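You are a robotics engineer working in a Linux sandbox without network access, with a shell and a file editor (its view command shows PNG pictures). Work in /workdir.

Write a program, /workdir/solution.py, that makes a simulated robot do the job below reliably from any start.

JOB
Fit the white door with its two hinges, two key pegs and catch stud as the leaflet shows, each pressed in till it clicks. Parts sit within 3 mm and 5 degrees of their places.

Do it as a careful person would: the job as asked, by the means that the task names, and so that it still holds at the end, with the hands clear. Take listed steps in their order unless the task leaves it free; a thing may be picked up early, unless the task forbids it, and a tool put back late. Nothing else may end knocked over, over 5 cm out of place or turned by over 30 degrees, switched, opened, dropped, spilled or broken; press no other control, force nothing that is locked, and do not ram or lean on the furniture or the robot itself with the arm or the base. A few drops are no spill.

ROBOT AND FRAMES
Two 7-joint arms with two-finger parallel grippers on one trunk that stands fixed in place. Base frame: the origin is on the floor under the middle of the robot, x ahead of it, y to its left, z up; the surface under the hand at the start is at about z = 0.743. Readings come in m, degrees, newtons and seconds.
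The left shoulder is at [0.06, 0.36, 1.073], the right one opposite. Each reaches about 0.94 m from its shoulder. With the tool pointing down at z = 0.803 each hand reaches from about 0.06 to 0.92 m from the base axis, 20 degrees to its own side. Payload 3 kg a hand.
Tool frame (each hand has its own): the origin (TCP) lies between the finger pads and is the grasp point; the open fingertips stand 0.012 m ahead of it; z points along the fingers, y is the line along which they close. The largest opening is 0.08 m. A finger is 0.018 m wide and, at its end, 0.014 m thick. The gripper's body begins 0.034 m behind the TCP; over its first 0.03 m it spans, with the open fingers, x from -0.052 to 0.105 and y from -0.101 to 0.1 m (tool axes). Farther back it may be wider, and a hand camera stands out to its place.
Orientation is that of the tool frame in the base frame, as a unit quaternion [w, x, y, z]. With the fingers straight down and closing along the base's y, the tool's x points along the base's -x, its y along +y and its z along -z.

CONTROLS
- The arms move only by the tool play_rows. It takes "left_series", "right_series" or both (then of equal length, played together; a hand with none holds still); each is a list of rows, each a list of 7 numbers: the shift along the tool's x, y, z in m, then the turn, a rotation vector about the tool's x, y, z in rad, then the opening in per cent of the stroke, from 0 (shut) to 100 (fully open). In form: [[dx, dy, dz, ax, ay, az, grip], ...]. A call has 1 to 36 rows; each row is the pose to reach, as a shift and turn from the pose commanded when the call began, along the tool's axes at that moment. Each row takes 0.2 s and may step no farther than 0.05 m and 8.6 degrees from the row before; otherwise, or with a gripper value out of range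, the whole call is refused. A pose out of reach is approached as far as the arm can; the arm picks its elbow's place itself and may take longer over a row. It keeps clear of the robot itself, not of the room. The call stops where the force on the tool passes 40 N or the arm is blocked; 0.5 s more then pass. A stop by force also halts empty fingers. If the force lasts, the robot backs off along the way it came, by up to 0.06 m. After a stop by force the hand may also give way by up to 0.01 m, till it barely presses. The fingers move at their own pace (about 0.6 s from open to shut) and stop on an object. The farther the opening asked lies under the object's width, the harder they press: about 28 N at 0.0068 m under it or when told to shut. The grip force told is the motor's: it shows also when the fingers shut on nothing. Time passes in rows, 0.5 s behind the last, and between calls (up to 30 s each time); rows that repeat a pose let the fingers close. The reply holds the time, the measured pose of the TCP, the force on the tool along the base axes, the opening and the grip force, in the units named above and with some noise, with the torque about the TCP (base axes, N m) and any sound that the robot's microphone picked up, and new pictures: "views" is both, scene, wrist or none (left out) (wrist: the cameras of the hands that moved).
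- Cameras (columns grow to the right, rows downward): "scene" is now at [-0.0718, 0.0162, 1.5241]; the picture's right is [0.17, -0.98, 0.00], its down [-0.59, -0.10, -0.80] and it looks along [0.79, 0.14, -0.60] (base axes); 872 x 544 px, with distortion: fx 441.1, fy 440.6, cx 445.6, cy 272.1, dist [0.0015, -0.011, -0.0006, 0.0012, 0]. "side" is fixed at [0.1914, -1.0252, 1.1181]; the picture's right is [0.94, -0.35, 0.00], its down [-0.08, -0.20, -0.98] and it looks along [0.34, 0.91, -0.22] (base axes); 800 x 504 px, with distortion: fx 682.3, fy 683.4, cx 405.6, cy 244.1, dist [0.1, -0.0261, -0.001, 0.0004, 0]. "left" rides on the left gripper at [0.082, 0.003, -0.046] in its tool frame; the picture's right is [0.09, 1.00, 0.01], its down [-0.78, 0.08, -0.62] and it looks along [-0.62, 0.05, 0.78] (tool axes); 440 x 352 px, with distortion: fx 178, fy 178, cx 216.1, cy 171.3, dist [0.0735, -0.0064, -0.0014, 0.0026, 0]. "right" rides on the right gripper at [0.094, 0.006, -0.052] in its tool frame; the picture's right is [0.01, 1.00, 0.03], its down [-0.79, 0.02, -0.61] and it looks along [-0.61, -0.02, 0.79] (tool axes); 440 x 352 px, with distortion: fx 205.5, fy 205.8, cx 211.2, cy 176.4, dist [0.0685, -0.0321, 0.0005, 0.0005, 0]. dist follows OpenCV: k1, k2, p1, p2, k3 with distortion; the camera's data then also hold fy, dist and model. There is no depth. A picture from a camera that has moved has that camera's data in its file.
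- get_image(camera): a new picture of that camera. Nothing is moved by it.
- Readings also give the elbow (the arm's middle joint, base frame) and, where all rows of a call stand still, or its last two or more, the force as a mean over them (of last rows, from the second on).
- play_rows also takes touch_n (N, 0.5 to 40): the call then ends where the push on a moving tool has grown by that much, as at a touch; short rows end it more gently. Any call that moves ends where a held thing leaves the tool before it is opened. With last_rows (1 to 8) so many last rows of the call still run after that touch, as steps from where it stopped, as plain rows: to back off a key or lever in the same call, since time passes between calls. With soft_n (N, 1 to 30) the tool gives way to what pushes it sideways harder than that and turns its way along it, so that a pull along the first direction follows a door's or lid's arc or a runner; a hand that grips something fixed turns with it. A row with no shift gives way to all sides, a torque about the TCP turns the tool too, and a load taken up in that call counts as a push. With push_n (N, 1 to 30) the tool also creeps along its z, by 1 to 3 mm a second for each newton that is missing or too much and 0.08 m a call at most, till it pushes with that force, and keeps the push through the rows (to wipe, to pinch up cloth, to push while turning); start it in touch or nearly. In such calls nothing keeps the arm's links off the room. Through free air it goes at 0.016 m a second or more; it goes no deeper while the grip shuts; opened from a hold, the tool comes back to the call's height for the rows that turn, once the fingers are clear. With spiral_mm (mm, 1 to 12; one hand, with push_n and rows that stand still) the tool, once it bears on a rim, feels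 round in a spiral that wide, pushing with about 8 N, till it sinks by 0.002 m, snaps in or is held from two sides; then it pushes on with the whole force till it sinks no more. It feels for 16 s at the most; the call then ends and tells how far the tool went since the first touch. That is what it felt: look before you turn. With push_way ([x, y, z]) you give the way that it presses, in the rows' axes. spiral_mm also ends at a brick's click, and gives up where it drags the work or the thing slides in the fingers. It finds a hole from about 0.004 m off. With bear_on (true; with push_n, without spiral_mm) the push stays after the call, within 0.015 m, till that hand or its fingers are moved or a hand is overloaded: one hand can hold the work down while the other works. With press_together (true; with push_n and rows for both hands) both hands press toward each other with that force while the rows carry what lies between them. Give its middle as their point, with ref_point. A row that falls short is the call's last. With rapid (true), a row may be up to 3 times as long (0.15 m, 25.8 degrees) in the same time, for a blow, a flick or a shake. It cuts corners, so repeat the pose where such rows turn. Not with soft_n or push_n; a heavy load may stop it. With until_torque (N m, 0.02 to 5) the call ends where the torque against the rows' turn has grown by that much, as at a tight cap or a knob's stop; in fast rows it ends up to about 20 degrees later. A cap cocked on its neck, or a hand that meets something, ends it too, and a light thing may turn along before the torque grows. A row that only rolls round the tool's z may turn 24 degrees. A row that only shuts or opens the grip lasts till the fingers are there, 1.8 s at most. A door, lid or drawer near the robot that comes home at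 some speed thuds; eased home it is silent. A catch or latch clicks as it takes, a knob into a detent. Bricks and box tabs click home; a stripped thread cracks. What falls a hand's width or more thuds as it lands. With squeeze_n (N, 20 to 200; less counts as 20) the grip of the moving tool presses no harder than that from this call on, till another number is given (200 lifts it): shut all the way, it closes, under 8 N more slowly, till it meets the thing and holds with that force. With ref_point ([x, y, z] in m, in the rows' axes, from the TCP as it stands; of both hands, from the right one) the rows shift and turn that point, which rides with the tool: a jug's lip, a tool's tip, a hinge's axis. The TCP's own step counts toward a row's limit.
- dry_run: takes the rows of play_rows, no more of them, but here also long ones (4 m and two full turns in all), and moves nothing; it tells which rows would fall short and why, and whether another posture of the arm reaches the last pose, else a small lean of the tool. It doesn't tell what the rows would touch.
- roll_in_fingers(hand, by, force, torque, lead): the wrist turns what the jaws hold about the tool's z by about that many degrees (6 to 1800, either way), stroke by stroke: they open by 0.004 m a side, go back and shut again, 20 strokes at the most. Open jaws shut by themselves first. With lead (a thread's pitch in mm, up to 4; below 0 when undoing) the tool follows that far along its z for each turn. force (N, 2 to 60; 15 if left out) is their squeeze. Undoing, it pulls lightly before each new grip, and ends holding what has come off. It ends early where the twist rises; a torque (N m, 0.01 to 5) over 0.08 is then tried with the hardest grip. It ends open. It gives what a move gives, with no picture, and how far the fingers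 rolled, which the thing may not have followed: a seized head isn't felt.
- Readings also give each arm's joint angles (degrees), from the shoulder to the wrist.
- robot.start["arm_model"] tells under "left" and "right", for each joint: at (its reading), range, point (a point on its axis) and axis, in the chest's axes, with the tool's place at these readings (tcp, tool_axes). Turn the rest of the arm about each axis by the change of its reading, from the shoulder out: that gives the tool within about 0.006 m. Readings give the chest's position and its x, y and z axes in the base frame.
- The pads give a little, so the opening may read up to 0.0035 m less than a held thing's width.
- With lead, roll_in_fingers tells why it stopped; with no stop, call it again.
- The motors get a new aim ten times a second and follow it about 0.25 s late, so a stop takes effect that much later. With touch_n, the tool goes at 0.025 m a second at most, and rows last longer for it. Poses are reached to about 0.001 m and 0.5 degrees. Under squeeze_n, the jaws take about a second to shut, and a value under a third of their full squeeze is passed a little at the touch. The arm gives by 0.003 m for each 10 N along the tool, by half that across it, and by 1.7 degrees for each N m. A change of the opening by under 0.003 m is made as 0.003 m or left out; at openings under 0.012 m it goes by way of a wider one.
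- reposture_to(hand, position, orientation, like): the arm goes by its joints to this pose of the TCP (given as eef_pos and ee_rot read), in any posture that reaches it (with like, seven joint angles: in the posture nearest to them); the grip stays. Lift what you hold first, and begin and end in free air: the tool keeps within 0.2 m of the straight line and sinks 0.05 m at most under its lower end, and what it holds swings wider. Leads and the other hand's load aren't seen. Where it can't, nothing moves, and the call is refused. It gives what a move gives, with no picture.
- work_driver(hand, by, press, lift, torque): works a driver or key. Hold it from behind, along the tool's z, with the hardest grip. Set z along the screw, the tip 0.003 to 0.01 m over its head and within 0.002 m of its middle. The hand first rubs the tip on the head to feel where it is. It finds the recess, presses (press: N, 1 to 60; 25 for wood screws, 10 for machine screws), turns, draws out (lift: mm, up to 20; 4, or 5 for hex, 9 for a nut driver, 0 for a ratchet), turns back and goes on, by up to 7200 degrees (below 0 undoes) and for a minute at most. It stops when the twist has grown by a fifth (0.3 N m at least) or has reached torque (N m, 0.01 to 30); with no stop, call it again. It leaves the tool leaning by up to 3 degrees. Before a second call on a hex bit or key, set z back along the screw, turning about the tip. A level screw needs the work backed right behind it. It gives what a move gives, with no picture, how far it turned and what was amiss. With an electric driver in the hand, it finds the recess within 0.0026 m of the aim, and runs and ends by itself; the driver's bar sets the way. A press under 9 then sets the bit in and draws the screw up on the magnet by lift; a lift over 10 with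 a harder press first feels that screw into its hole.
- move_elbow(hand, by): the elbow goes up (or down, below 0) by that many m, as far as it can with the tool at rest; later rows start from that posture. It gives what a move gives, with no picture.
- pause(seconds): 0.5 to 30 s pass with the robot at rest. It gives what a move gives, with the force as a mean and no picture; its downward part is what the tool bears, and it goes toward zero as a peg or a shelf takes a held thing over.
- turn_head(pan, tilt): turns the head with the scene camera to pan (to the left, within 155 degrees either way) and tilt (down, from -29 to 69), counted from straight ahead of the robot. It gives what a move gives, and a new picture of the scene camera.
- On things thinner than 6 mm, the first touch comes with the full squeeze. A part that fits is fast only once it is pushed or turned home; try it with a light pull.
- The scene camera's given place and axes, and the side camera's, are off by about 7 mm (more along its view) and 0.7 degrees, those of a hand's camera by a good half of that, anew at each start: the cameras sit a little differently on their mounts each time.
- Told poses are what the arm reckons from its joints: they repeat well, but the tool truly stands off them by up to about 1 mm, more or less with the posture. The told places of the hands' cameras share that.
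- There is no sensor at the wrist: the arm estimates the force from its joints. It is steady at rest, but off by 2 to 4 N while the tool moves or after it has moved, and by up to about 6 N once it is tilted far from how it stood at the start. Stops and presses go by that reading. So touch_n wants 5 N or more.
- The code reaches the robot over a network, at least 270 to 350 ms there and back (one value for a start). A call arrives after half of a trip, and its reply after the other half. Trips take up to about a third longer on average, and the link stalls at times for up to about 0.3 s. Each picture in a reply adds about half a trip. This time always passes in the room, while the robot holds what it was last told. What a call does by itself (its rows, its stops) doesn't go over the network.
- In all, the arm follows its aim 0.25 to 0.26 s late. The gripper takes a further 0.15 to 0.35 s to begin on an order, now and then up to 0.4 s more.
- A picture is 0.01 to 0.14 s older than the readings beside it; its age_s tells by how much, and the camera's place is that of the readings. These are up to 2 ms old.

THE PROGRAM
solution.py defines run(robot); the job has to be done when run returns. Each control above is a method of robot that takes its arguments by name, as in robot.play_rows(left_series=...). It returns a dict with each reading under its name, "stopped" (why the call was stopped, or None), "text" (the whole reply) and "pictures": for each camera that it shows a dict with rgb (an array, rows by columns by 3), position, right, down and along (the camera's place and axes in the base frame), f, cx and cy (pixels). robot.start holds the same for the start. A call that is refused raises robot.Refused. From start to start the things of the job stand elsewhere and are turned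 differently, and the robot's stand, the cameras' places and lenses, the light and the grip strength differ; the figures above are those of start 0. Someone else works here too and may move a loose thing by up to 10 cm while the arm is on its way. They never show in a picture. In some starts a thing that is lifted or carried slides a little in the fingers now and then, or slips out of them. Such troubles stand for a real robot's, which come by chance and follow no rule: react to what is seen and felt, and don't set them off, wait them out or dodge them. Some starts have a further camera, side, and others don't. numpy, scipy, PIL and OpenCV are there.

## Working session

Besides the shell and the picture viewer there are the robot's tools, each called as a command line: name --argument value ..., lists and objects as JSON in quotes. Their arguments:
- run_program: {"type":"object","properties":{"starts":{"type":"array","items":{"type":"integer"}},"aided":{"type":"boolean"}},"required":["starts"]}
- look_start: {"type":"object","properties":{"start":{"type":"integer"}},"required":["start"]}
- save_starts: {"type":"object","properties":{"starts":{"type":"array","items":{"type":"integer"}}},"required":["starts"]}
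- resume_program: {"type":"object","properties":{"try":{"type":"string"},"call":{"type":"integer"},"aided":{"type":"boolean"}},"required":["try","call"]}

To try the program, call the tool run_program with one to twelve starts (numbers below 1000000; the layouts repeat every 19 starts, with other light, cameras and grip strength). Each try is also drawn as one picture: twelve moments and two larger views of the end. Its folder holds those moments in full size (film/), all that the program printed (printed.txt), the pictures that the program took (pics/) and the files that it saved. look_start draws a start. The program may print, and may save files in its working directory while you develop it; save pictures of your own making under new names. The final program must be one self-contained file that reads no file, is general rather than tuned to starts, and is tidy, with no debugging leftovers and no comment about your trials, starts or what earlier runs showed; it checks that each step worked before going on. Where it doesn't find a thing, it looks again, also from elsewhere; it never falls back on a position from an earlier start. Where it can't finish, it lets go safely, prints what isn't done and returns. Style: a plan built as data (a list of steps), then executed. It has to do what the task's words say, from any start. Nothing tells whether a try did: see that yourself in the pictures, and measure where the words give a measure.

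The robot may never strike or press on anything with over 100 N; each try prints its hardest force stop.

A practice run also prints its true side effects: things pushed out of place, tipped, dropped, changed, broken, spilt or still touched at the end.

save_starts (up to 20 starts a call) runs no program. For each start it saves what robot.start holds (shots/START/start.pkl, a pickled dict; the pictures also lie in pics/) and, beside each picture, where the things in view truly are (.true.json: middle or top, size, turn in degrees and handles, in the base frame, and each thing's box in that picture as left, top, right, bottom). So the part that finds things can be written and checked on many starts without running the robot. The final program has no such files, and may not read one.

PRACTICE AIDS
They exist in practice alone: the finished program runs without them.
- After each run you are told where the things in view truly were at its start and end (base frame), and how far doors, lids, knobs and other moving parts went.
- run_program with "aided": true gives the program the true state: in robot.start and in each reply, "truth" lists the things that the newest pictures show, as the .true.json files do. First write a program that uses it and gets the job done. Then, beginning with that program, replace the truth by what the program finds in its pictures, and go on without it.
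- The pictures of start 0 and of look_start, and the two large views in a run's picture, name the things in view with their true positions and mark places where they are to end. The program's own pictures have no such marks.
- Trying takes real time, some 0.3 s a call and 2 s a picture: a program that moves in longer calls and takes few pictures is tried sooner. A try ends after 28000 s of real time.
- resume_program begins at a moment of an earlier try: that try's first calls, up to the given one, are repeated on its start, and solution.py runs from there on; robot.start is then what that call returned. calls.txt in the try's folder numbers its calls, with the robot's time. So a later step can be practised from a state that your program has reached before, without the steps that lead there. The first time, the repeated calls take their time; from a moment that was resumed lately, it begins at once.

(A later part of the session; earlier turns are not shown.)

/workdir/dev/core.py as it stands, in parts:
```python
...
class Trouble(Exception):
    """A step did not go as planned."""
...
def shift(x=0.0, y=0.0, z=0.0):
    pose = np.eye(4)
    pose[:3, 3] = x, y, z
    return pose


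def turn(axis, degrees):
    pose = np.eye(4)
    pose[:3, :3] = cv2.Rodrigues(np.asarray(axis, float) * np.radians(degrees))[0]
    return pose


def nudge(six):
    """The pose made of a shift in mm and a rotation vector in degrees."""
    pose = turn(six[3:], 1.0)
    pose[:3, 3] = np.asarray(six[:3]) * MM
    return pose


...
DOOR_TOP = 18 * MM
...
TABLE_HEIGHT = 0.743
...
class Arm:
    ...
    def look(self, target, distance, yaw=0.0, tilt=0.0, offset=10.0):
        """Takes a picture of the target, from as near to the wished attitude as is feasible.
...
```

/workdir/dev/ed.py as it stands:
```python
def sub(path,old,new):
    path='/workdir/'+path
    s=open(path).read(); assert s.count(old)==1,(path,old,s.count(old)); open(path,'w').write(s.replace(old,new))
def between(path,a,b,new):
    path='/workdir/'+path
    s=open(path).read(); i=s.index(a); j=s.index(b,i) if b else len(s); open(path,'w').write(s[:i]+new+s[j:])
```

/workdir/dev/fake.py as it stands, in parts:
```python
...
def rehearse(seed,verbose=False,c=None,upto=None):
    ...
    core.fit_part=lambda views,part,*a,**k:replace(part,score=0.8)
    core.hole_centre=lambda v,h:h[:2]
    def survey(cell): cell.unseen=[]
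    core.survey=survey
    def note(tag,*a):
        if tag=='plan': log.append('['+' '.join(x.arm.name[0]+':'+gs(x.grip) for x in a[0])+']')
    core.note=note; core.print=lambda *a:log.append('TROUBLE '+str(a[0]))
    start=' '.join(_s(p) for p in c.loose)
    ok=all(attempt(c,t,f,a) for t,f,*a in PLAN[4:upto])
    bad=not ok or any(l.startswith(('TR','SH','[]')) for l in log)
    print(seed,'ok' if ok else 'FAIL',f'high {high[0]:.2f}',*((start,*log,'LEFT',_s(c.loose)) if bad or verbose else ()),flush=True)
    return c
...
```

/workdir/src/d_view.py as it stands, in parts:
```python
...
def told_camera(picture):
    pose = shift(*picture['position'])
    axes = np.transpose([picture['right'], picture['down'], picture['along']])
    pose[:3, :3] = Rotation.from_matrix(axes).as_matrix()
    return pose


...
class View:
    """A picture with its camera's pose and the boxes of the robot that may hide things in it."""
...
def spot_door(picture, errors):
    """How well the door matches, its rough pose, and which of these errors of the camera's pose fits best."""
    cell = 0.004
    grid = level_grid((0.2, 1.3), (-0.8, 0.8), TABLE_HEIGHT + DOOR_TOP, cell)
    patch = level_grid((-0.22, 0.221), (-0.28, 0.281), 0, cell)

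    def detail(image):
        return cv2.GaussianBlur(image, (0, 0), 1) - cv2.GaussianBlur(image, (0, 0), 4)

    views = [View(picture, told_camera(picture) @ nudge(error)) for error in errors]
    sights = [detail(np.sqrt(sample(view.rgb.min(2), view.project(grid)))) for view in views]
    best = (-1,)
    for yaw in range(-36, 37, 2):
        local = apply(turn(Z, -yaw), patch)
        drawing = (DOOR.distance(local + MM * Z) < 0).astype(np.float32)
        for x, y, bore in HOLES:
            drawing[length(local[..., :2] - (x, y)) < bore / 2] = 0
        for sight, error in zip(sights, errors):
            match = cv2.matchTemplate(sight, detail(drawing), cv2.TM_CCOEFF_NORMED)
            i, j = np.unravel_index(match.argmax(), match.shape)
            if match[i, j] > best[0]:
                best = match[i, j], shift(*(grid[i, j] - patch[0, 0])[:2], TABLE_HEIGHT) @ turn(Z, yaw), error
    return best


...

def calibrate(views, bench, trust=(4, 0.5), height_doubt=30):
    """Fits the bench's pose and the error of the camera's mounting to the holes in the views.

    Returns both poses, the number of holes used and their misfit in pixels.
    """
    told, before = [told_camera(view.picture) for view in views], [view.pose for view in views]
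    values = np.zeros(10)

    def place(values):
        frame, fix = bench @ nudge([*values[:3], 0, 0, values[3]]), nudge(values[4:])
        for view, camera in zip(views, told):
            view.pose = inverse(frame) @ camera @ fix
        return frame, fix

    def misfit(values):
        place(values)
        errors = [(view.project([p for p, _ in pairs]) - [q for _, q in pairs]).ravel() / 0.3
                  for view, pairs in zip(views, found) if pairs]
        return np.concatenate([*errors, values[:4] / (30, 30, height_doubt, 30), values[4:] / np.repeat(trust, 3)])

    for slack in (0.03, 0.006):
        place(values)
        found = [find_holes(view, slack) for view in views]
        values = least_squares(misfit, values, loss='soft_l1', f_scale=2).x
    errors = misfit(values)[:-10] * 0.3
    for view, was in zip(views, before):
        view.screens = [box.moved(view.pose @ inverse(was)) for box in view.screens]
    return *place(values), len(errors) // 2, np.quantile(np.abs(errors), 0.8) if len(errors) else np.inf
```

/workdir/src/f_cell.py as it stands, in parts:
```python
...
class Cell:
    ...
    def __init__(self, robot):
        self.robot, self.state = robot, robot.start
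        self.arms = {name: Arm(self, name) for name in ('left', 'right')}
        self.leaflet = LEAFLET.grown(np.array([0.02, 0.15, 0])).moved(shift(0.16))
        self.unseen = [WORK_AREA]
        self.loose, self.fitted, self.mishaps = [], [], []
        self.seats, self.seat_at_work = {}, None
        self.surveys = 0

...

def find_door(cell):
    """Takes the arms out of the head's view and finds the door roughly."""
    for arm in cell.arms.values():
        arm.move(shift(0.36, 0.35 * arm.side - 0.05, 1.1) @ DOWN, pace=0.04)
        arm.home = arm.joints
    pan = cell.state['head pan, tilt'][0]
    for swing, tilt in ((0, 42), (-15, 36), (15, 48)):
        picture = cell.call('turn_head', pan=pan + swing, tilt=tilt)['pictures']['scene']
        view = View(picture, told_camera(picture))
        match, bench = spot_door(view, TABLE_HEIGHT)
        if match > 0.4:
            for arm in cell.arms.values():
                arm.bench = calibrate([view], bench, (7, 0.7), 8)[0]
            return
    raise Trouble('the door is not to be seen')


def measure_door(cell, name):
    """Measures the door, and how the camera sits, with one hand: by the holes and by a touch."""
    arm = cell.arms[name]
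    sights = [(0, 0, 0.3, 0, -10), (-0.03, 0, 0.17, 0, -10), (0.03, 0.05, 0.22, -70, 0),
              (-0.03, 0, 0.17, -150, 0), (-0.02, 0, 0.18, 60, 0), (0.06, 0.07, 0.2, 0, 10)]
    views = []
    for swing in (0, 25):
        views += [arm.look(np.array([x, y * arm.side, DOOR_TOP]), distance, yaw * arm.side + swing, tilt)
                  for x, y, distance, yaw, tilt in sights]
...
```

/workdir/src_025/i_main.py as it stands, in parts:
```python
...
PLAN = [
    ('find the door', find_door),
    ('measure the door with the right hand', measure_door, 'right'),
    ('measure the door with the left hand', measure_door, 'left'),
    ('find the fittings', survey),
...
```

```bash
cd /workdir/dev; cat > /tmp/e1.py <<'X'
from ed import *
sub('src/d_view.py','''"""How well the door matches, its rough pose, and which of these errors of the camera's pose fits best."""''','''"""The bench's rough pose by the door in a picture, or None; the camera's pose may have any of these errors."""''')
sub('src/d_view.py','told_camera(picture) @ nudge(error))','told_camera(picture) @ error)')
sub('src/d_view.py','    best = (-1,)\n','    best, bench = 0.4, None\n')
sub('src/d_view.py','for sight, error in zip(sights, errors):','for sight in sights:')
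sub('src/d_view.py','''            if match[i, j] > best[0]:
                best = match[i, j], shift(*(grid[i, j] - patch[0, 0])[:2], TABLE_HEIGHT) @ turn(Z, yaw), error
    return best
''','''            if match[i, j] > best:
                best, bench = match[i, j], shift(*(grid[i, j] - patch[0, 0])[:2], TABLE_HEIGHT) @ turn(Z, yaw)
    return bench
''')
sub('src/d_view.py','def calibrate(views, bench, trust=(4, 0.5), height_doubt=30):','def calibrate(views, bench, height_doubt=30):')
sub('src/d_view.py','values[:4] / (30, 30, height_doubt, 30), values[4:] / np.repeat(trust, 3)])','values / (30, 30, height_doubt, 30, 4, 4, 4, 0.5, 0.5, 0.5)])')
sub('src/d_view.py','for slack in (0.03, 0.006):','for slack in (0.03, 0.015, 0.006):')
between('src/f_cell.py','''        view = View(picture, told_camera(picture))
''','def measure_door(','''        if place_bench(cell, spot_door(picture, [turn(X, pitch) for pitch in np.linspace(-3, 3, 9)])):
            return
    raise Trouble('the door is not to be seen')


def check_door(cell):
    """Finds the door again with a hand's camera, from high above."""
    for arm, distance in itertools.product(cell.arms.values(), (0.33, 0.4)):
        picture = arm.look(np.array([-0.02, 0, DOOR_TOP]), distance, 0, -10).picture
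        if place_bench(cell, spot_door(picture, [shift(z=depth) for depth in np.linspace(-0.024, 0.024, 7)])):
            return
    raise Trouble('the door is not where the head has seen it')


''')
sub('src/f_cell.py','''def find_door(cell):''','''def place_bench(cell, bench):
    """Has both arms reckon in that frame, if there is one."""
    if bench is not None:
        for arm in cell.arms.values():
            arm.bench = bench
    return bench is not None


def find_door(cell):''')
sub('src/f_cell.py',"for name in ('left', 'right')}","for name in ('right', 'left')}")
sub('src/i_main.py',"""    ('find the door', find_door),
""","""    ('find the door', find_door),
    ('look at the door from above', check_door),
""")
sub('dev/fake.py','PLAN[4:upto]','PLAN[5:upto]')
X
PYTHONPATH=.:$PYTHONPATH python /tmp/e1.py; ./build.sh; cd ..; grep -A3 -h ' held ' runs/0{19,20,27,30,32}_*/notes.txt | grep -E 'held|spiral' | grep -v inserted | cut -c1-135; sed -n 1,257p src/e_find.py
```

```text
  89 held l stud0(-102,0,45)0.52 d[ 0.3 -0.  -0.3] r[-0.  0.  0.] true[-0.5  0.1  1. ] dtilt -0 w 0.0146
 137 held l peg0(37,-2,135)0.42 d[-2.5  0.1  0.4] r[ 0. -0.  0.] true[ 0.2 -0.3  0. ] dtilt 1 w 0.0121
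 185 held r peg0(-33,1,-165)0.34 d[-1.1  0.3  0.2] r[ 0.  0. -0.] true[0.5 0.4 0.6] dtilt -0 w 0.0121
  82 held r stud0(-102,-0,135)0.67 d[-0.3  0.2 -3.5] r[ 0. -0.  0.] true[-0.4  0.7 -2.3] dtilt -0 w 0.0146
 129 held l peg0(36,-2,135)0.36 d[-2.7  0.2  0.8] r[-0. -0.  0.] true[-1.4  0.5  0.5] dtilt 1 w 0.0119
 180 held l peg0(-34,-0,165)0.39 d[-1.9  0.   0.5] r[ 0. -0. -0.] true[-0.8  0.2  0.9] dtilt -0 w 0.012
 204 !! play_rows stopped in row 5 (left hand): the held thing left the tool
  99 held l stud0(-102,0,-135)0.64 d[-0.2  0.2 -1.4] r[0. 0. 0.] true[-1.5  0.4  0.6] dtilt -0 w 0.0144
 152 held l peg0(35,0,105)0.61 d[-0.6  0.1 -1. ] r[ 0.  0. -0.] true[-0.7 -1.2 -1.1] dtilt 1 w 0.0118
 191 held r peg0(-33,-0,180)0.29 d[-1.8  0.  -0.4] r[ 0. -0.  0.] true[-0.9  1.1 -0.7] dtilt -0 w 0.0118
  84 held r stud0(-101,1,-180)0.31 d[-0.7 -0.2  0.5] r[-0. -0. -0.] true[-0.1 -0.7 -0.1] dtilt -0 w 0.0146
 165 held r peg0(36,1,-120)0.64 d[-1.4  0.  -1.5] r[ 0. -0. -0.] true[-2.  -0.7 -2.1] dtilt -0 w 0.0117
 214 held l peg0(-33,0,165)0.30 d[-1.2 -0.3 -0.1] r[-0. -0. -0.] true[-0.4 -0.5  0.3] dtilt -0 w 0.0121
  84 held r stud0(-98,0,180)0.33 d[-4.6 -0.3  1. ] r[-0. -0.  0.] true[-0.8  0.1 -0.4] dtilt -0 w 0.0144
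  89 spiral r [ 4.  -0.2 -0.4] 0.006461 F [3. 2. 1.] w 0.0144 the right tool went since the first touch: [0.004, -0.0011, -0.0071] | st
 137 held l peg0(35,-1,105)0.60 d[-0.8  0.  -1.5] r[-0. -0. -0.] true[-2.5  0.  -0.4] dtilt -0 w 0.012
 200 held r peg0(-33,-0,-165)0.44 d[-1.   0.2  0.1] r[-0.  0.  0.] true[-0.8 -0.3  0.7] dtilt -0 w 0.012
 104 held r stud0(-101,0,150)0.66 d[-0.1 -0.3 -4.4] r[-0. -0. -0.] true[ 0.2 -0.2 -1.2] dtilt -0 w 0.0146
 152 held l peg0(38,-2,135)0.31 d[-2.7 -0.8 -0.3] r[-0. -0. -0.] true[-0.3 -0.4 -0.2] dtilt -0 w 0.0122
 198 held r peg0(-33,0,-165)0.39 d[-2.2  0.3  0.2] r[0. 0. 0.] true[-0.4  0.7 -0.1] dtilt -0 w 0.0122
  99 held r stud0(-102,-1,165)0.66 d[-0.6  0.2 -4.2] r[-0. -0.  0.] true[-0.9 -0.2 -0.3] dtilt 1 w 0.0144
 146 held l peg0(36,-2,135)0.36 d[-1.8 -0.1  0.7] r[ 0. -0. -0.] true[-1.  -0.8  1. ] dtilt 1 w 0.0118
 195 held r peg0(-33,-0,-165)0.32 d[-1.5 -0.1 -0.2] r[ 0. -0.  0.] true[-0.2 -0.   0.1] dtilt -0 w 0.0122
  82 held r stud0(-102,0,180)0.34 d[-0.   0.1  0.6] r[0. 0. 0.] true[-0.3  0.7  0.1] dtilt -0 w 0.0149
 132 held r peg0(36,2,-135)0.40 d[-2.4 -0.3  0.3] r[0. 0. 0.] true[-1.  -0.5 -0.3] dtilt -0 w 0.012
 180 held r peg0(-34,1,-165)0.41 d[-2.1 -0.3  0.1] r[0. 0. 0.] true[-0.7  0.3 -0.5] dtilt -0 w 0.012
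  99 held r stud0(-101,0,-180)0.67 d[-1.1 -0.  -1.6] r[-0. -0.  0.] true[-1.5  0.  -0.5] dtilt 1 w 0.0143
 104 spiral r [-1.6 -1.2 -1.5] 0.007951 F [-0.  0.  1.] w 0.0143 the right tool went since the first touch: [-0.0023, -0.0006, -0.0073]
 147 held r peg0(35,-0,-135)0.40 d[-1.3 -0.   0.3] r[ 0.  0. -0.] true[-0.4  0.4 -0.2] dtilt -0 w 0.0121
 190 held r peg0(-35,-1,-165)0.42 d[-0.8 -0.2 -0. ] r[-0.  0.  0.] true[-0.3  0.2  0.2] dtilt -0 w 0.0121
 259 !! play_rows stopped in row 6 (left hand): the held thing left the tool
  82 held r stud0(-103,-1,135)0.59 d[-0.1  0.9 -4. ] r[-0. -0. -0.] true[-0.6 -0.2 -0.2] dtilt 1 w 0.0144
 134 held l peg0(35,-0,105)0.55 d[-0.7  0.2 -1.3] r[ 0.  0. -0.] true[-1.   0.5 -3.4] dtilt 1 w 0.0118
 180 held r peg0(-34,1,-165)0.36 d[-1.3 -0.4  0.1] r[-0.  0.  0.] true[-0.6  0.7 -0.1] dtilt -0 w 0.012
  84 held r stud0(-97,0,180)0.28 d[-5.1  0.1  1.4] r[ 0. -0.  0.] true[-0.3  0.3  0.3] dtilt -0 w 0.0145
 137 held l peg0(35,-2,105)0.67 d[-1.8  0.2 -0.9] r[-0.  0. -0.] true[-1.8  0.1 -0.4] dtilt -0 w 0.0115
 181 held l peg0(-34,-0,165)0.41 d[-1.3 -0.3  0.1] r[-0.  0.  0.] true[-0.9 -0.1  0.3] dtilt -0 w 0.012
  85 held l stud0(-100,1,-165)0.32 d[-1.6 -0.2  1.3] r[0. 0. 0.] true[-1.2  0.6  1.1] dtilt 1 w 0.0144
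 135 held r peg0(36,1,-135)0.33 d[-2.  -0.1  0.2] r[-0. -0.  0.] true[-0.6  0.4  0.2] dtilt -0 w 0.012
 177 held r peg0(-33,1,-165)0.34 d[-1.8 -0.2  0.3] r[ 0. -0.  0.] true[-0.   0.2  0.7] dtilt -0 w 0.012
 248 !! reposture_to stopped (left hand): the held thing left the tool
 313 !! play_rows stopped in row 6 (left hand): the held thing left the tool
 100 held r stud0(-102,0,165)0.67 d[-0.1  0.2 -3.3] r[ 0. -0. -0.] true[ 0.2  0.1 -0.6] dtilt -0 w 0.0144
 151 held l peg0(35,-2,90)0.36 d[-2.1 -0.1  0.4] r[-0.  0.  0.] true[-2.6 -0.8  1.4] dtilt 1 w 0.012
 156 spiral l [0.3 0.2 3.4] 0.008628 F [ 0. -1. -2.] w 0.012 the left tool went since the first touch: [0.0004, 0.0009, -0.0075] | stop
 195 held r peg0(-34,-0,-165)0.39 d[-0.8 -0.3 -0.2] r[0. 0. 0.] true[ 0.3 -0.6 -0.5] dtilt 1 w 0.0121
  82 held r stud0(-101,1,150)0.69 d[-0.2 -0.2 -2.4] r[-0. -0. -0.] true[-0.1  0.1  0.2] dtilt -0 w 0.0144
 133 held l peg0(35,-6,90)0.27 d[-6.2 -0.3  0.2] r[ 0.  0. -0.] true[-5.5  0.4  0.6] dtilt 1 w 0.0116
 138 spiral l [0.5 7.9 4.3] 0.007748 F [ 0. -0. -0.] w 0.0116 the left tool went since the first touch: [-0.0006, 0.0062, -0.0066] | st
 188 held r peg0(-32,1,-165)0.32 d[-1.3 -0.2 -0.3] r[-0. -0.  0.] true[ 0.1 -0.6 -0.3] dtilt -0 w 0.012
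  84 held r stud0(-101,1,-180)0.35 d[0.  0.1 0.7] r[-0. -0.  0.] true[-0.8 -0.1  0.1] dtilt -0 w 0.0147
 133 held l peg0(36,-0,135)0.37 d[-0.8 -0.1  0.4] r[-0. -0. -0.] true[-0.5  0.2 -0. ] dtilt 1 w 0.0123
 159 held l peg0(-35,-1,90)0.70 d[-0.9  0.1 -1.8] r[ 0. -0.  0.] true[-0.9 -0.5 -2. ] dtilt -0 w 0.0119
 140 held r stud0(-102,0,180)0.31 d[-0.1  0.2  0.2] r[0. 0. 0.] true[ 0.9 -0.7 -0.6] dtilt -0 w 0.0147
 194 held r peg0(35,0,-90)0.62 d[-0.5 -0.5 -1.9] r[0. 0. 0.] true[-1.5 -0.6 -1.6] dtilt 1 w 0.0119
 237 held l peg0(-32,0,165)0.30 d[-2.1 -0.3  0.5] r[ 0.  0. -0.] true[-2.  -0.7  0.7] dtilt -0 w 0.0119
  93 held r stud0(-102,1,150)0.67 d[ 0.3  0.1 -6. ] r[0. 0. 0.] true[ 0.3  0.7 -2.6] dtilt -0 w 0.0143
 141 held r peg0(36,1,-135)0.32 d[-1.6 -0.2  0.3] r[ 0.  0. -0.] true[-0.2 -0.3  0. ] dtilt -0 w 0.0119
 186 held l peg0(-34,1,180)0.34 d[-0.6 -0.8  0. ] r[-0.  0. -0.] true[-0.5  0.1  0.2] dtilt 1 w 0.0119
  84 held r stud0(-103,0,135)0.67 d[ 0.4  0.2 -4.5] r[ 0. -0.  0.] true[ 0.1 -0.1 -0.6] dtilt -0 w 0.0145
 139 held r peg0(35,2,-90)0.52 d[-1.4  0.1 -1. ] r[ 0. -0.  0.] true[-0.8  0.8 -0.4] dtilt -0 w 0.0117
 181 held l peg0(-33,0,-165)0.36 d[-1.7  0.3  0. ] r[-0. -0. -0.] true[-0.6 -0.1  0.4] dtilt -0 w 0.0122
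 121 held r stud0(-101,-0,150)0.66 d[-0.3  0.1 -5.3] r[0. 0. 0.] true[-0.1 -0.1 -0.5] dtilt -0 w 0.0145
 173 held r peg0(35,1,-90)0.57 d[-1.2 -0.4 -1.3] r[ 0. -0. -0.] true[-1.7 -0.6 -0.7] dtilt -0 w 0.0119
 219 held l peg0(-33,-1,165)0.34 d[-2.8  0.1 -0. ] r[-0.  0. -0.] true[-2.3 -0.1  0.1] dtilt 1 w 0.0119
  82 held r stud0(-101,-1,135)0.67 d[-0.6  0.  -3. ] r[-0. -0.  0.] true[-0.8 -0.1 -0.4] dtilt -0 w 0.0144
 129 held l peg0(35,-1,135)0.34 d[-0.7  0.   0.4] r[ 0. -0.  0.] true[0.1 0.1 0.8] dtilt -0 w 0.0122
 175 held l peg0(-33,0,165)0.36 d[-1.2 -0.1  0.3] r[-0.  0.  0.] true[-0.7 -0.2  0.7] dtilt -0 w 0.0122
  99 held r stud0(-102,0,180)0.53 d[ 0.1  0.3 -1.2] r[0. 0. 0.] true[0.3 0.4 0.7] dtilt -0 w 0.0144
 145 held r peg0(36,1,-135)0.33 d[-1.6 -0.2  0.3] r[ 0.  0. -0.] true[-1.   0.5  0.7] dtilt 2 w 0.0122
 190 held r peg0(-33,2,-165)0.35 d[-1.3 -0.2  0.1] r[-0.  0.  0.] true[-0.2  0.   0.8] dtilt -0 w 0.0122
 167 held l stud0(-103,-1,-135)0.62 d[ 0.8 -0.3 -1.6] r[ 0. -0.  0.] true[ 0.3 -0.2  0.5] dtilt -0 w 0.0145
 215 held l peg0(36,-1,135)0.33 d[-1.5  0.3  0.3] r[0. 0. 0.] true[-1.3  0.5  0.2] dtilt 1 w 0.0121
 257 held r peg0(-33,0,-165)0.31 d[-1.5  0.7  0.1] r[-0. -0. -0.] true[0.5 0.4 0. ] dtilt -0 w 0.0121
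 321 !! play_rows stopped in row 6 (left hand): the held thing left the tool
  84 held r stud0(-102,-0,135)0.71 d[-0.2  0.1 -3. ] r[-0.  0.  0.] true[-0.1 -0.4  0.3] dtilt 1 w 0.0143
 132 held r peg0(37,2,-135)0.30 d[-2.5 -0.   0.3] r[ 0. -0. -0.] true[-1.4 -0.8  0.2] dtilt -0 w 0.0119
 179 held l peg0(-34,1,-180)0.34 d[-0.9 -0.3 -0. ] r[ 0. -0.  0.] true[-0.4  1.   0.6] dtilt -0 w 0.0123
 165 held r stud0(-102,-0,135)0.66 d[-0.2 -0.  -5.2] r[ 0.  0. -0.] true[-0.2 -0.4 -0.9] dtilt -0 w 0.0145
 218 held r peg0(35,2,-90)0.58 d[-1.6  0.  -1.9] r[0. 0. 0.] true[-1.8  0.5 -1. ] dtilt -0 w 0.0119
 264 held l peg0(-34,-1,165)0.36 d[-0.8  0.1  0.2] r[-0.  0.  0.] true[ 0.1 -0.5  0.2] dtilt -0 w 0.0122
  85 held l stud0(-99,1,-165)0.32 d[-2.9 -0.2  0.5] r[-0. -0. -0.] true[-0.6 -0.2 -0.2] dtilt -0 w 0.0144
 137 held r peg0(37,4,-135)0.29 d[-4.1  0.4  0.3] r[-0.  0.  0.] true[-2.4 -0.5  0.3] dtilt 1 w 0.0119
 142 spiral r [-2.5 -3.   3.9] 0.008093 F [-1.  1.  2.] w 0.0119 the right tool went since the first touch: [-0.0019, -0.003, -0.0077] 
 181 !! play_rows stopped in row 6 (right hand): the held thing left the tool
 252 held l peg0(-32,1,180)0.34 d[-2.8  0.1  0.5] r[-0.  0. -0.] true[-0.7  0.5  0.1] dtilt -0 w 0.0122
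 304 spiral l [-0.7  0.9  2.7] 0.008803 F [ 0. -1.  2.] w 0.018 the left tool went since the first touch: [-0.0008, 0.0007, -0.009] | s
  84 held r stud0(-99,0,180)0.28 d[-1.9  0.   0.2] r[-0.  0. -0.] true[-0.7  0.7 -0.4] dtilt -0 w 0.0146
 138 held l peg0(35,-1,105)0.56 d[-1.5  0.2 -1.5] r[0. 0. 0.] true[-2.   0.3 -1.5] dtilt -0 w 0.0118
 183 held l peg0(-31,-1,165)0.36 d[-3.7  0.1  0.3] r[-0. -0. -0.] true[-0.9  0.4 -0.3] dtilt 1 w 0.0118
 103 held r stud0(-102,1,165)0.63 d[-0.2 -0.3 -3.6] r[-0.  0. -0.] true[-0.6  0.8 -1. ] dtilt -0 w 0.0145
 153 held l peg0(37,-2,135)0.32 d[-2.8  0.   0.3] r[-0.  0. -0.] true[-1.5  0.1  0.7] dtilt 1 w 0.0119
 158 spiral l [-1.6  1.3  3.8] 0.008169 F [2. 0. 1.] w 0.0121 the left tool went since the first touch: [-0.0017, 0.0012, -0.0073] | st
 197 held r peg0(-33,0,-165)0.32 d[-2.5  0.3  0. ] r[0. 0. 0.] true[-0.9  0.5 -0.8] dtilt -0 w 0.0121
 308 !! reposture_to stopped (left hand): the held thing left the tool
 137 held r stud0(-102,-1,135)0.66 d[-1.   0.3 -5. ] r[0. 0. 0.] true[-0.9 -0.4 -0.2] dtilt -0 w 0.0145
 193 held r peg0(35,1,-90)0.59 d[-1.1 -0.1 -1.6] r[ 0. -0.  0.] true[-1.6 -0.5 -1.8] dtilt 1 w 0.0119
 240 held l peg0(-34,-1,165)0.34 d[-1.8 -0.   0.1] r[0. 0. 0.] true[-0.4 -0.5  0.3] dtilt -0 w 0.0122
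 309 spiral r [-2.6  1.1  3.7] 0.007846 F [ 1. -1.  2.] w 0.0182 the right tool went since the first touch: [-0.0012, 0.0018, -0.0085] 
  85 held l stud0(-96,1,-165)0.31 d[-6.3 -0.1 -1.5] r[-0.  0.  0.] true[-3.3  0.  -2.8] dtilt 1 w 0.0144
  90 spiral l [-1.2  0.6 -2.3] 0.008357 F [-1.  1.  1.] w 0.0144 the left tool went since the first touch: [-0.001, 0.0005, -0.0093] | 
 137 held r peg0(36,1,-135)0.29 d[-1.2  0.4  0.2] r[-0. -0.  0.] true[-0.1  0.3 -0. ] dtilt -0 w 0.0122
 181 held r peg0(-33,1,-165)0.30 d[-1.9  0.3  0.5] r[ 0. -0.  0.] true[-0.9 -0.1  0.1] dtilt -0 w 0.0122
 256 !! reposture_to heard: thud | stopped (left hand): the held thing left the tool
 100 held r stud0(-103,0,165)0.63 d[ 0.7  0.  -2.7] r[ 0. -0. -0.] true[-0.6  0.3 -1. ] dtilt -0 w 0.0145
 152 held l peg0(35,-2,90)0.31 d[-2.5 -0.4  0.5] r[ 0.  0. -0.] true[-0.4 -0.1  0. ] dtilt 1 w 0.012
 157 spiral l [-1.6  2.3  3.8] 0.00824 F [-0.  1. -1.] w 0.012 the left tool went since the first touch: [-0.0021, 0.0026, -0.0075] | s
 197 held r peg0(-35,2,-165)0.31 d[-0.7 -0.1  0.2] r[0. 0. 0.] true[-0.4  0.3  0.2] dtilt 1 w 0.012
  82 held r stud0(-102,0,150)0.72 d[ 0.7  0.2 -2.1] r[-0. -0.  0.] true[ 1.   0.1 -0.4] dtilt 1 w 0.0146
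 127 !! play_rows stopped in row 12 (left hand): the held thing left the tool
 178 held l peg0(35,3,105)0.10 d[ 2.3 -0.4  1.9] r[-0.  0.  0.] true[ 1.9  0.2 -0.3] dtilt 9 w 0.0129
 183 spiral l [-2.8  2.7  5.7] 0.006335 F [-1. -1.  3.] w 0.0126 the left tool went since the first touch: [-0.0035, 0.0022, -0.0056] |
 235 held r peg0(-33,0,-165)0.39 d[-2.4 -0.1  0.3] r[ 0. -0. -0.] true[-1.5  0.1  0.5] dtilt 2 w 0.0119
 240 spiral r [-3.  -1.1  3.9] 0.008102 F [ 1. -1.  1.] w 0.0119 the right tool went since the first touch: [-0.0028, -0.0017, -0.0075]
  84 held r stud0(-96,1,180)0.31 d[-6.6 -0.9  0.8] r[-0.  0.  0.] true[-0.3  0.2 -0.1] dtilt 4 w 0.0144
  89 spiral r [0.1 4.5 2.3] 0.003762 F [-6. -3.  5.] w 0.0148 the right tool went since the first touch: [-0.0006, 0.0048, -0.0046]
 164 held r stud0(-104,2,135)0.31 d[1.2 0.3 3.9] r[ 0. -0. -0.] true[ 0.4 -0.2  0.9] dtilt 20 w 0.0144
 169 spiral r [-2.1  6.2 -0.4] 0.006811 F [-4. -2.  6.] w 0.0144 the right tool went since the first touch: [-0.0029, 0.0056, -0.0055]
 119 held l stud0(-102,-1,-135)0.61 d[ 0.6  0.5 -2.4] r[ 0.  0. -0.] true[-0.4 -1.9 -2. ] dtilt 1 w 0.0144
 172 held r peg0(35,1,-90)0.65 d[-0.9  0.2 -1.9] r[0. 0. 0.] true[-0.7 -0.3 -2. ] dtilt 1 w 0.0116
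 215 !! reposture_to stopped (left hand): the held thing left the tool
 283 held r peg0(-34,1,-180)0.34 d[-2.2 -0.4  0.7] r[ 0. -0.  0.] true[-1.2  0.6  0.4] dtilt 1 w 0.012
 288 spiral r [-1.2  0.6  4. ] 0.008048 F [ 1.  3. -1.] w 0.012 the right tool went since the first touch: [-0.0007, 0.0006, -0.0072] |
  84 held r stud0(-101,-0,135)0.65 d[-0.1 -0.1 -2.4] r[-0. -0.  0.] true[ 0.3  0.1 -0.1] dtilt 1 w 0.0144
 132 held r peg0(37,2,-135)0.33 d[-2.4  0.3 -0.2] r[-0.  0. -0.] true[-0.9 -0.2 -0.3] dtilt -0 w 0.012
 178 held l peg0(-33,-0,-180)0.32 d[-1.9  0.5 -0.3] r[-0.  0.  0.] true[0.5 0.2 0.1] dtilt 1 w 0.0122
  84 held r stud0(-102,0,135)0.70 d[-0.   0.2 -2.7] r[-0.  0. -0.] true[-0.1  0.4 -0.6] dtilt -0 w 0.0148
 140 held r peg0(35,0,-90)0.66 d[-1.1  0.3 -1.7] r[ 0. -0.  0.] true[-1.5  0.3 -2.1] dtilt -0 w 0.012
 185 held l peg0(-34,0,180)0.35 d[-1.8  0.   0.4] r[ 0. -0.  0.] true[-1.2 -0.1  0.1] dtilt 1 w 0.012
  99 held r stud0(-101,-1,165)0.70 d[-0.7 -0.  -3.5] r[ 0. -0. -0.] true[-1.1  0.2 -1. ] dtilt -0 w 0.0142
 147 held l peg0(36,-1,135)0.39 d[-1.2  0.1  0.1] r[-0. -0. -0.] true[-0.3 -0.1  0.6] dtilt 1 w 0.0121
 191 held r peg0(-34,1,-165)0.39 d[-1.1 -0.3 -0.2] r[0. 0. 0.] true[0.2 0.2 0.1] dtilt -0 w 0.012
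  82 held r stud0(-101,1,180)0.30 d[-0.4 -0.1 -0.1] r[-0.  0.  0.] true[ 0.1 -0.1 -0.8] dtilt -0 w 0.0146
 132 held r peg0(36,1,-135)0.38 d[-0.9 -0.   0.1] r[-0.  0. -0.] true[-0.6 -0.3  0.4] dtilt -0 w 0.0121
 176 held r peg0(-34,0,-165)0.36 d[-0.9  0.1  0. ] r[ 0. -0. -0.] true[-0.1  0.4  0.8] dtilt -0 w 0.0121
  82 held r stud0(-102,-1,135)0.70 d[-1.   0.3 -4.4] r[-0. -0. -0.] true[-1.3 -0.5  0.4] dtilt -0 w 0.0144
 137 held l peg0(35,-1,105)0.59 d[-0.5 -0.  -2.1] r[ 0. -0.  0.] true[-0.2 -0.1 -2. ] dtilt -0 w 0.0122
 183 held r peg0(-33,0,-165)0.41 d[-2.  -0.2  0.2] r[0. 0. 0.] true[-0.8 -0.5  0.3] dtilt -0 w 0.012

# ---------------------------------------------------------------- finding the fittings

LEAST_SCORE = 0.2
FAIR_SCORE = 0.37
CLEAR_SCORE = 0.45
ON_FLOOR = (10, 10, 0, 0, 0, 25)
ANY_WAY = (10, 10, 3, 5, 5, 25)


def ramp(values, zero, one):
    return np.clip((values - zero) / (one - zero), 0, 1)


def door_white(views):
    """The colour that the door has in these views, scaled to a green of one."""
    points = level_grid((-0.11, 0.11), (-0.19, 0.19), DOOR_TOP, 0.01).reshape(-1, 3)
    colours = np.vstack([sample(view.rgb, view.project(points))[view.shows(points)] for view in views])
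    colours = colours[colours.max(1) <= max(240, np.quantile(colours.max(1), 0.1))]
    return np.median((colours + 1) / (colours[:, 1:2] + 1), axis=0)


def read_cues(view, white, covers):
    """Tells for each pixel whether bare table or door is expected there, and how much it looks like a fitting."""
    size = tuple(int(n) for n in view.size)
    pixels = np.stack(np.meshgrid(np.arange(0.5, size[0], 2), np.arange(0.5, size[1], 2)), -1)
    low, high = view.on_level(pixels, 0), view.on_level(pixels, DOOR_TOP)
    door = DOOR.distance(high - 0.005 * Z) < -0.002
    for x, y, bore in HOLES:
        door &= length(high[..., :2] - (x, y)) > bore / 2 + 0.002
    table = ((low[..., 0] > TABLE_FRONT + 0.004) & (low[..., 0] < 0.4) & (np.abs(low[..., 1] + 0.1) < 0.595)
             & ~DOOR.grown(0.002).hides(view.eye, low))
    ground = np.where(door[..., None], high, low)
    bare = view.shows(ground, [box.grown(0.002) for box in covers])
    on_rail = np.any([rail.distance(view.on_level(pixels, DOOR_TOP - 0.003)) < 0 for rail in RAILS], axis=0)
    plain = np.any([ndimage.binary_erosion(zone & bare, iterations=k, border_value=1)
                    for zone, k in ((table, 1), (door & on_rail, 2), (door & ~on_rail, 2))], axis=0)
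    door, table, plain = (cv2.resize((zone & bare).astype(np.uint8), size, interpolation=cv2.INTER_NEAREST) > 0
                          for zone in (door, table, plain))
    colour = cv2.GaussianBlur(view.rgb, (0, 0), 0.6) / white.astype(np.float32) + 6
    red, tone = np.log(colour[..., 0] / colour[..., 1]), np.ones(door.shape, np.float32)
    grey = np.zeros_like(tone)
    for zone in (door, table):
        if zone.sum() > 200:
            level = np.where(zone, colour[..., 1] / np.median(colour[zone, 1]), 1)
            small = np.clip(100 * level[::4, ::4], 0, 255).astype(np.uint8)
            nearest = ndimage.distance_transform_edt(~zone[::4, ::4], return_distances=False, return_indices=True)
            small = cv2.medianBlur(np.where(zone[::4, ::4], small, cv2.medianBlur(small, 21)[tuple(nearest)]), 25)
            tone[zone] = (100 * level / np.maximum(cv2.resize(small, size), 1))[zone]
    if table.sum() > 200:
        grey = table * ramp(red / min(np.median(red[table]), -0.15), 0.65, 0.25)
    wood, dark = ramp(red, 0.06, 0.22), ramp(tone, 0.75, 0.45)
    view.known, view.plain = (door | table).astype(np.float32), plain.astype(np.float32)
    view.cues = {PEG: wood, STUD: np.maximum(dark, grey * ramp(tone, 1.0, 0.8)) * (1 - wood)}
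    view.edges = edge_field(view.rgb)


def doubled(vectors):
    """Vectors in a picture with their angles doubled, so that opposite ones are alike."""
    x, y = vectors[..., 0], vectors[..., 1]
    return np.stack([x * x - y * y, 2 * x * y], -1)


def edge_field(rgb):
    """For each pixel the doubled normal of the edge there, about 1 long for a crisp one of any contrast."""
    red, green, blue = np.log(rgb + 15).transpose(2, 0, 1)
    shades = ((red + green + blue) / 3, 0.7), (1.7 * (red - green), 1.1)
    slopes = np.array([[ndimage.gaussian_filter(shade, blur, order=order) for order in ((0, 1), (1, 0))]
                       for shade, blur in shades]).transpose(0, 2, 3, 1)
    power = cv2.GaussianBlur((slopes ** 2).sum((0, 3)), (0, 0), 2.2)
    return cv2.GaussianBlur(doubled(slopes).sum(0), (0, 0), 1) / (power + np.median(power) + 4e-4)[..., None]


def creases(view, pose):
    """Points on the edges of a hinge that face the view (in its frame), with their normals in the picture."""
    eye = apply(inverse(pose), view.eye)
    points, along = np.hsplit(HINGE_EDGES[~np.any([box.hides(eye, HINGE_EDGES[:, :3]) for box in HINGE_CORE], 0)], 2)
    along = view.project(apply(pose, points + MM * along)) - view.project(apply(pose, points))
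    keep = length(along) > 0.4 * MM * view.focus[0] / length(points - eye)
    return points[keep], (along[:, ::-1] * (1, -1))[keep] / length(along[keep])[:, None]


def outline(view, kind, pose, count=270):
    """Points on the part's outline in the view (in the part's frame), with their outward normals in the picture."""
    corners = np.split(view.project(apply(pose, kind.points)), np.cumsum([len(p) for p in kind.pieces])[:-1])
    starts, ends, normals, owners, planes = [], [], [], [], []
    for k, (piece, pixels) in enumerate(zip(kind.pieces, corners)):
        hull = cv2.convexHull(pixels.astype(np.float32), returnPoints=False).ravel()
        sides = pixels[np.roll(hull, -1)] - pixels[hull]
        starts.append(piece[hull])
        ends.append(piece[np.roll(hull, -1)])
        normals.append(sides[:, ::-1] * (1, -1))
        owners.append(np.full(len(hull), k))
        outward = normals[-1] / (length(sides)[:, None] + 1e-9)
        planes.append((k, outward, (outward * pixels[hull]).sum(1)))
    starts, ends, normals, owners = (np.concatenate(x) for x in (starts, ends, normals, owners))
    run = np.cumsum(length(normals))
    marks = np.linspace(0, run[-1], count, endpoint=False)
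    side = np.searchsorted(run, marks, side='right')
    share = 1 - (run[side] - marks) / length(normals[side])
    points = starts[side] + share[:, None] * (ends[side] - starts[side])
    pixels, keep = view.project(apply(pose, points)), np.ones(len(points), bool)
    for k, outward, offsets in planes:
        keep &= (owners[side] == k) | ((pixels @ outward.T - offsets).max(1) > 0.05 * np.sign(owners[side] - k))
    return points[keep], (normals[side] / length(normals[side])[:, None])[keep]


def trace(view, kind, pose, covers, reach, by_colour):
    """Seeks the part's true outline across the expected one.

    Returns the outline's points and normals, where each was found, how clear its edge is and how well its colours fit.
    """
    points, normals = creases(view, pose) if kind is HINGE else outline(view, kind, pose)
    toward = view.eye - apply(pose, kind.middle)
    seen = view.shows(apply(pose, points) + 0.02 * toward, covers)
    points, normals = points[seen], normals[seen]
    if len(points) < 8:
        return None
    reach = max(reach * view.focus[0] / length(toward), 1.5)
    steps = 0.5 * np.arange(-int(2 * reach) - 6, int(2 * reach) + 7)
    lines = view.project(apply(pose, points))[:, None] + steps[:, None] * normals[:, None]
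    if kind is HINGE:
        edge = (sample(view.edges, lines) * doubled(normals)[:, None]).sum(-1) * (0.6 + 1.2 * sample(view.plain, lines))
        merit, likeness = np.tanh(edge / 2), np.tanh(edge)
    else:
        along = normals[:, None, ::-1] * (1, -1)
        colours = np.log(np.mean([sample(view.rgb, lines + k * along) for k in (-1, 0, 1)], axis=0) + 60)
        edge = length(ndimage.gaussian_filter1d(colours, 1.2, axis=1, order=1)) / 0.03
        cue = (sample(view.cues[kind].astype(np.float32), lines) - 0.5) * sample(view.known, lines)
        likeness = ndimage.correlate1d(cue, [1] * 6 + [0] + [-1] * 6, axis=1, mode='nearest') / 6
        merit = np.tanh(edge / 3) * (1 + 0.6 * likeness) + by_colour * likeness
    merit *= np.exp(-0.5 * (steps / reach) ** 2) * (np.abs(steps) <= reach)
    rows, k = np.arange(len(points)), merit.argmax(1).clip(2, len(steps) - 3)
    k += np.stack([edge[rows, k + n] for n in (-1, 0, 1)]).argmax(0) - 1
    before, peak, after = (edge[rows, k + n] for n in (-1, 0, 1))
    finer = np.clip((after - before) / (2 * np.maximum(2 * peak - before - after, 1e-6)), -1, 1)
    found = lines[rows, k] + 0.5 * finer[:, None] * normals
    return points, normals, found, np.tanh(peak).clip(0), likeness[:, len(steps) // 2], seen.mean()


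def fit_part(views, part, covers, freedom, frame=None, reaches=(6, 4, 2.5, 1.5)):
    """Moves the part till its outline matches the views.

    `freedom` tells how far (mm, degrees) it may go along and about the axes of `frame`.
    """
    frame = shift(*part.middle) if frame is None else frame
    freedom, local = np.array(freedom, float), inverse(frame) @ part.pose
    free, values = np.flatnonzero(freedom), np.zeros(6)

    def misfit(values):
        pose = frame @ nudge(values) @ local
        return np.concatenate([((view.project(apply(pose, t[0])) - t[2]) * t[1]).sum(1) for view, t in traces])

    for reach in reaches:
        pose = frame @ nudge(values) @ local
        traces = [(view, trace(view, part.kind, pose, covers, reach * MM, 0.2 * max(reach - 2, 0))) for view in views]
        traces = [(view, t) for view, t in traces if t]
        if not traces:
            return Part(part.kind, part.pose, part.rest, 0.0)
        clear = np.concatenate([t[3] for _, t in traces])
        errors = misfit(values)
        slopes = np.stack([(misfit(values + 0.1 * np.eye(6)[k]) - errors) / 0.1 for k in free], 1)
        change, prior = np.zeros(len(free)), 1 / freedom[free] ** 2
        for scale in (1, 0.6, 0.4, 0.3):
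            weights = clear / (1 + ((errors + slopes @ change) / (scale * reach)) ** 2)
            change = -np.linalg.solve((slopes.T * weights) @ slopes + np.diag(prior),
                                      (slopes.T * weights) @ errors + prior * values[free])
        values[free] += change
    scores = (clear * np.exp(-0.5 * (misfit(values) / 0.6) ** 2) + np.concatenate([t[4] for _, t in traces])) / 2
    score = scores.mean()
    if part.kind is HINGE:
        on_cup = np.concatenate([t[0][:, 2] < 0.028 for _, t in traces])
        score = 1.4 * np.sqrt(np.prod([max(0, scores[zone].sum()) / (zone.sum() + 1) for zone in (on_cup, ~on_cup)]))
    amount = min(1.0, sum(t[5] for _, t in traces) / 0.6)
    return Part(part.kind, frame @ nudge(values) @ local, part.rest, amount * score)


def likely_places(views, kind, xs, ys, count):
    """The resting parts that best explain the colours seen within these bounds."""
    cell, pad = 0.002, 0.06
    grid = level_grid((xs[0] - pad, xs[1] + pad), (ys[0] - pad, ys[1] + pad), 0, cell)
    grid[DOOR.distance(grid + MM * Z) < 0, 2] = (PANEL_TOP + DOOR_TOP) / 2
    places = []
    for rest, pose in enumerate(kind.rests):
        standing = abs(pose[2, 2]) > 0.9
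        total, weight = 0, 0.7
        for height in (0.1, 0.5, 0.8) if standing else (0.55,):
            points = grid + height * apply(pose, kind.points)[:, 2].max() * Z
            for view in views:
                pixels = view.project(points)
                known = sample(view.known, pixels, cv2.BORDER_CONSTANT)
                total, weight = total + known * sample(view.cues[kind].astype(np.float32), pixels), weight + known
        yaws, matches = range(0, 360, 360 if standing else 10), []
        for yaw in yaws:
            shape = np.zeros((61, 61), np.uint8)
            for piece in kind.pieces:
                corners = (apply(turn(Z, yaw) @ pose, piece)[:, 1::-1] + pad) / cell
                cv2.fillConvexPoly(shape, cv2.convexHull((16 * corners).astype(np.int32)), 1, shift=4)
            ring = cv2.dilate(shape, np.ones((7, 7))) - shape
            stencil = (shape / shape.sum() - 0.7 * ring / ring.sum()).astype(np.float32)
            matches.append(cv2.matchTemplate(total / weight, stencil, cv2.TM_CCORR))
        best, best_yaw = np.max(matches, axis=0), np.argmax(matches, axis=0)
        peaks = np.argwhere((best == ndimage.maximum_filter(best, 9)) & (best > 0.15))
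        for i, j in sorted(peaks, key=lambda ij: -best[tuple(ij)])[:count]:
            x, y = grid[i, j, :2] + pad
            flips = (0,) if standing else (0, 180)
            places += [Part(kind, kind.resting(x, y, yaws[best_yaw[i, j]] + flip, rest), rest) for flip in flips]
    return places


def edge_volume(views, grid, heights, ways):
    """For each way, height and point of the grid, how well an edge along that way there agrees with the views."""
    volume = np.zeros((len(heights), *grid.shape[:2], len(ways) + 1), np.float32)
    for view in views:
        flat = (np.stack(np.meshgrid(*map(np.arange, view.size)), -1) - view.centre) / view.focus
        spins = [doubled(way[:2] - flat * way[2]) for way in ways @ view.pose[:3, :3]]
        votes = [np.tanh(-1.5 * (view.edges * spin).sum(-1) / (length(spin) + 0.05)) for spin in spins]
        votes = (np.stack([*votes, view.plain], -1) * view.plain[..., None]).astype(np.float32)
        near = np.nonzero(length(grid - view.eye) < 0.42)
        for layer, height in zip(volume, heights):
            pixels = view.project(grid[near] + height * Z).round().astype(int)
            inside = ((pixels >= 0) & (pixels < view.size)).all(-1)
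            layer[near[0][inside], near[1][inside]] += votes[pixels[inside, 1], pixels[inside, 0]]
    return [volume[..., k] / (volume[..., -1] + 0.5) for k in range(len(ways))]


def likely_hinges(views, xs, ys, count):
    """The resting hinges that best explain the edges seen within these bounds."""
    cell, pad = 0.003, 20
    grid = level_grid(*(np.add(bounds, (-pad * cell, pad * cell)) for bounds in (xs, ys)), 0, cell)
    ways = np.array([Z, *(turn(Z, yaw)[:3, 0] for yaw in np.arange(0, 180, 22.5))])
    volume = edge_volume(views, grid, np.arange(0, DOOR_TOP + HINGE.tall + 2 * cell, cell), ways)
    spots, yaws, places = grid[pad:-pad, pad:-pad], range(0, 360, 6), []
    outside = (np.abs(spots[..., :2]) - DOOR.half[:2]).max(-1)
    floors = [(0, outside > 0), (0.006, abs(outside) < 0.04), (PANEL_TOP, outside < 0.03), (DOOR_TOP, outside < 0.01)]
    for rest, pose in enumerate(HINGE.rests):
        eyes = apply(inverse(pose), [(x, y, 0.25) for x, y in circle(0.12)[1::6]])
        hidden = np.any([[box.hides(eye, HINGE_EDGES[:, :3]) for eye in eyes] for box in HINGE_CORE], 0).mean(0)
        edges, peaks = HINGE_EDGES[hidden < 0.6][::2], []
        for floor, zone in floors:
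            if not zone.any():
                continue
            rows, columns = ndimage.find_objects(zone.astype(int))[0]
            matches = []
            for yaw in yaws:
                placed = shift(z=floor) @ turn(Z, yaw) @ pose
                nearness = np.abs(edges[:, 3:] @ placed[:3, :3].T @ ways.T)
                cells = (apply(placed, edges[:, :3]) / cell).round().astype(int) + (pad, pad, 0)
                cells = np.c_[nearness.argmax(1), cells][nearness.max(1) > 0.85]
                matches.append(sum(volume[way][k, i:, j:][rows, columns] for way, i, j, k in cells) / len(cells))
            best, best_yaw = np.max(matches, axis=0) * zone[rows, columns], np.argmax(matches, axis=0)
            peaks += [(best[i, j], *spots[rows, columns][i, j, :2], yaws[best_yaw[i, j]])
                      for i, j in np.argwhere((best == ndimage.maximum_filter(best, 9)) & (best > 0.1))]
        places += [Part(HINGE, HINGE.resting(*peak[1:], rest), rest) for peak in sorted(peaks)[-3 * count:]]
    return places
```

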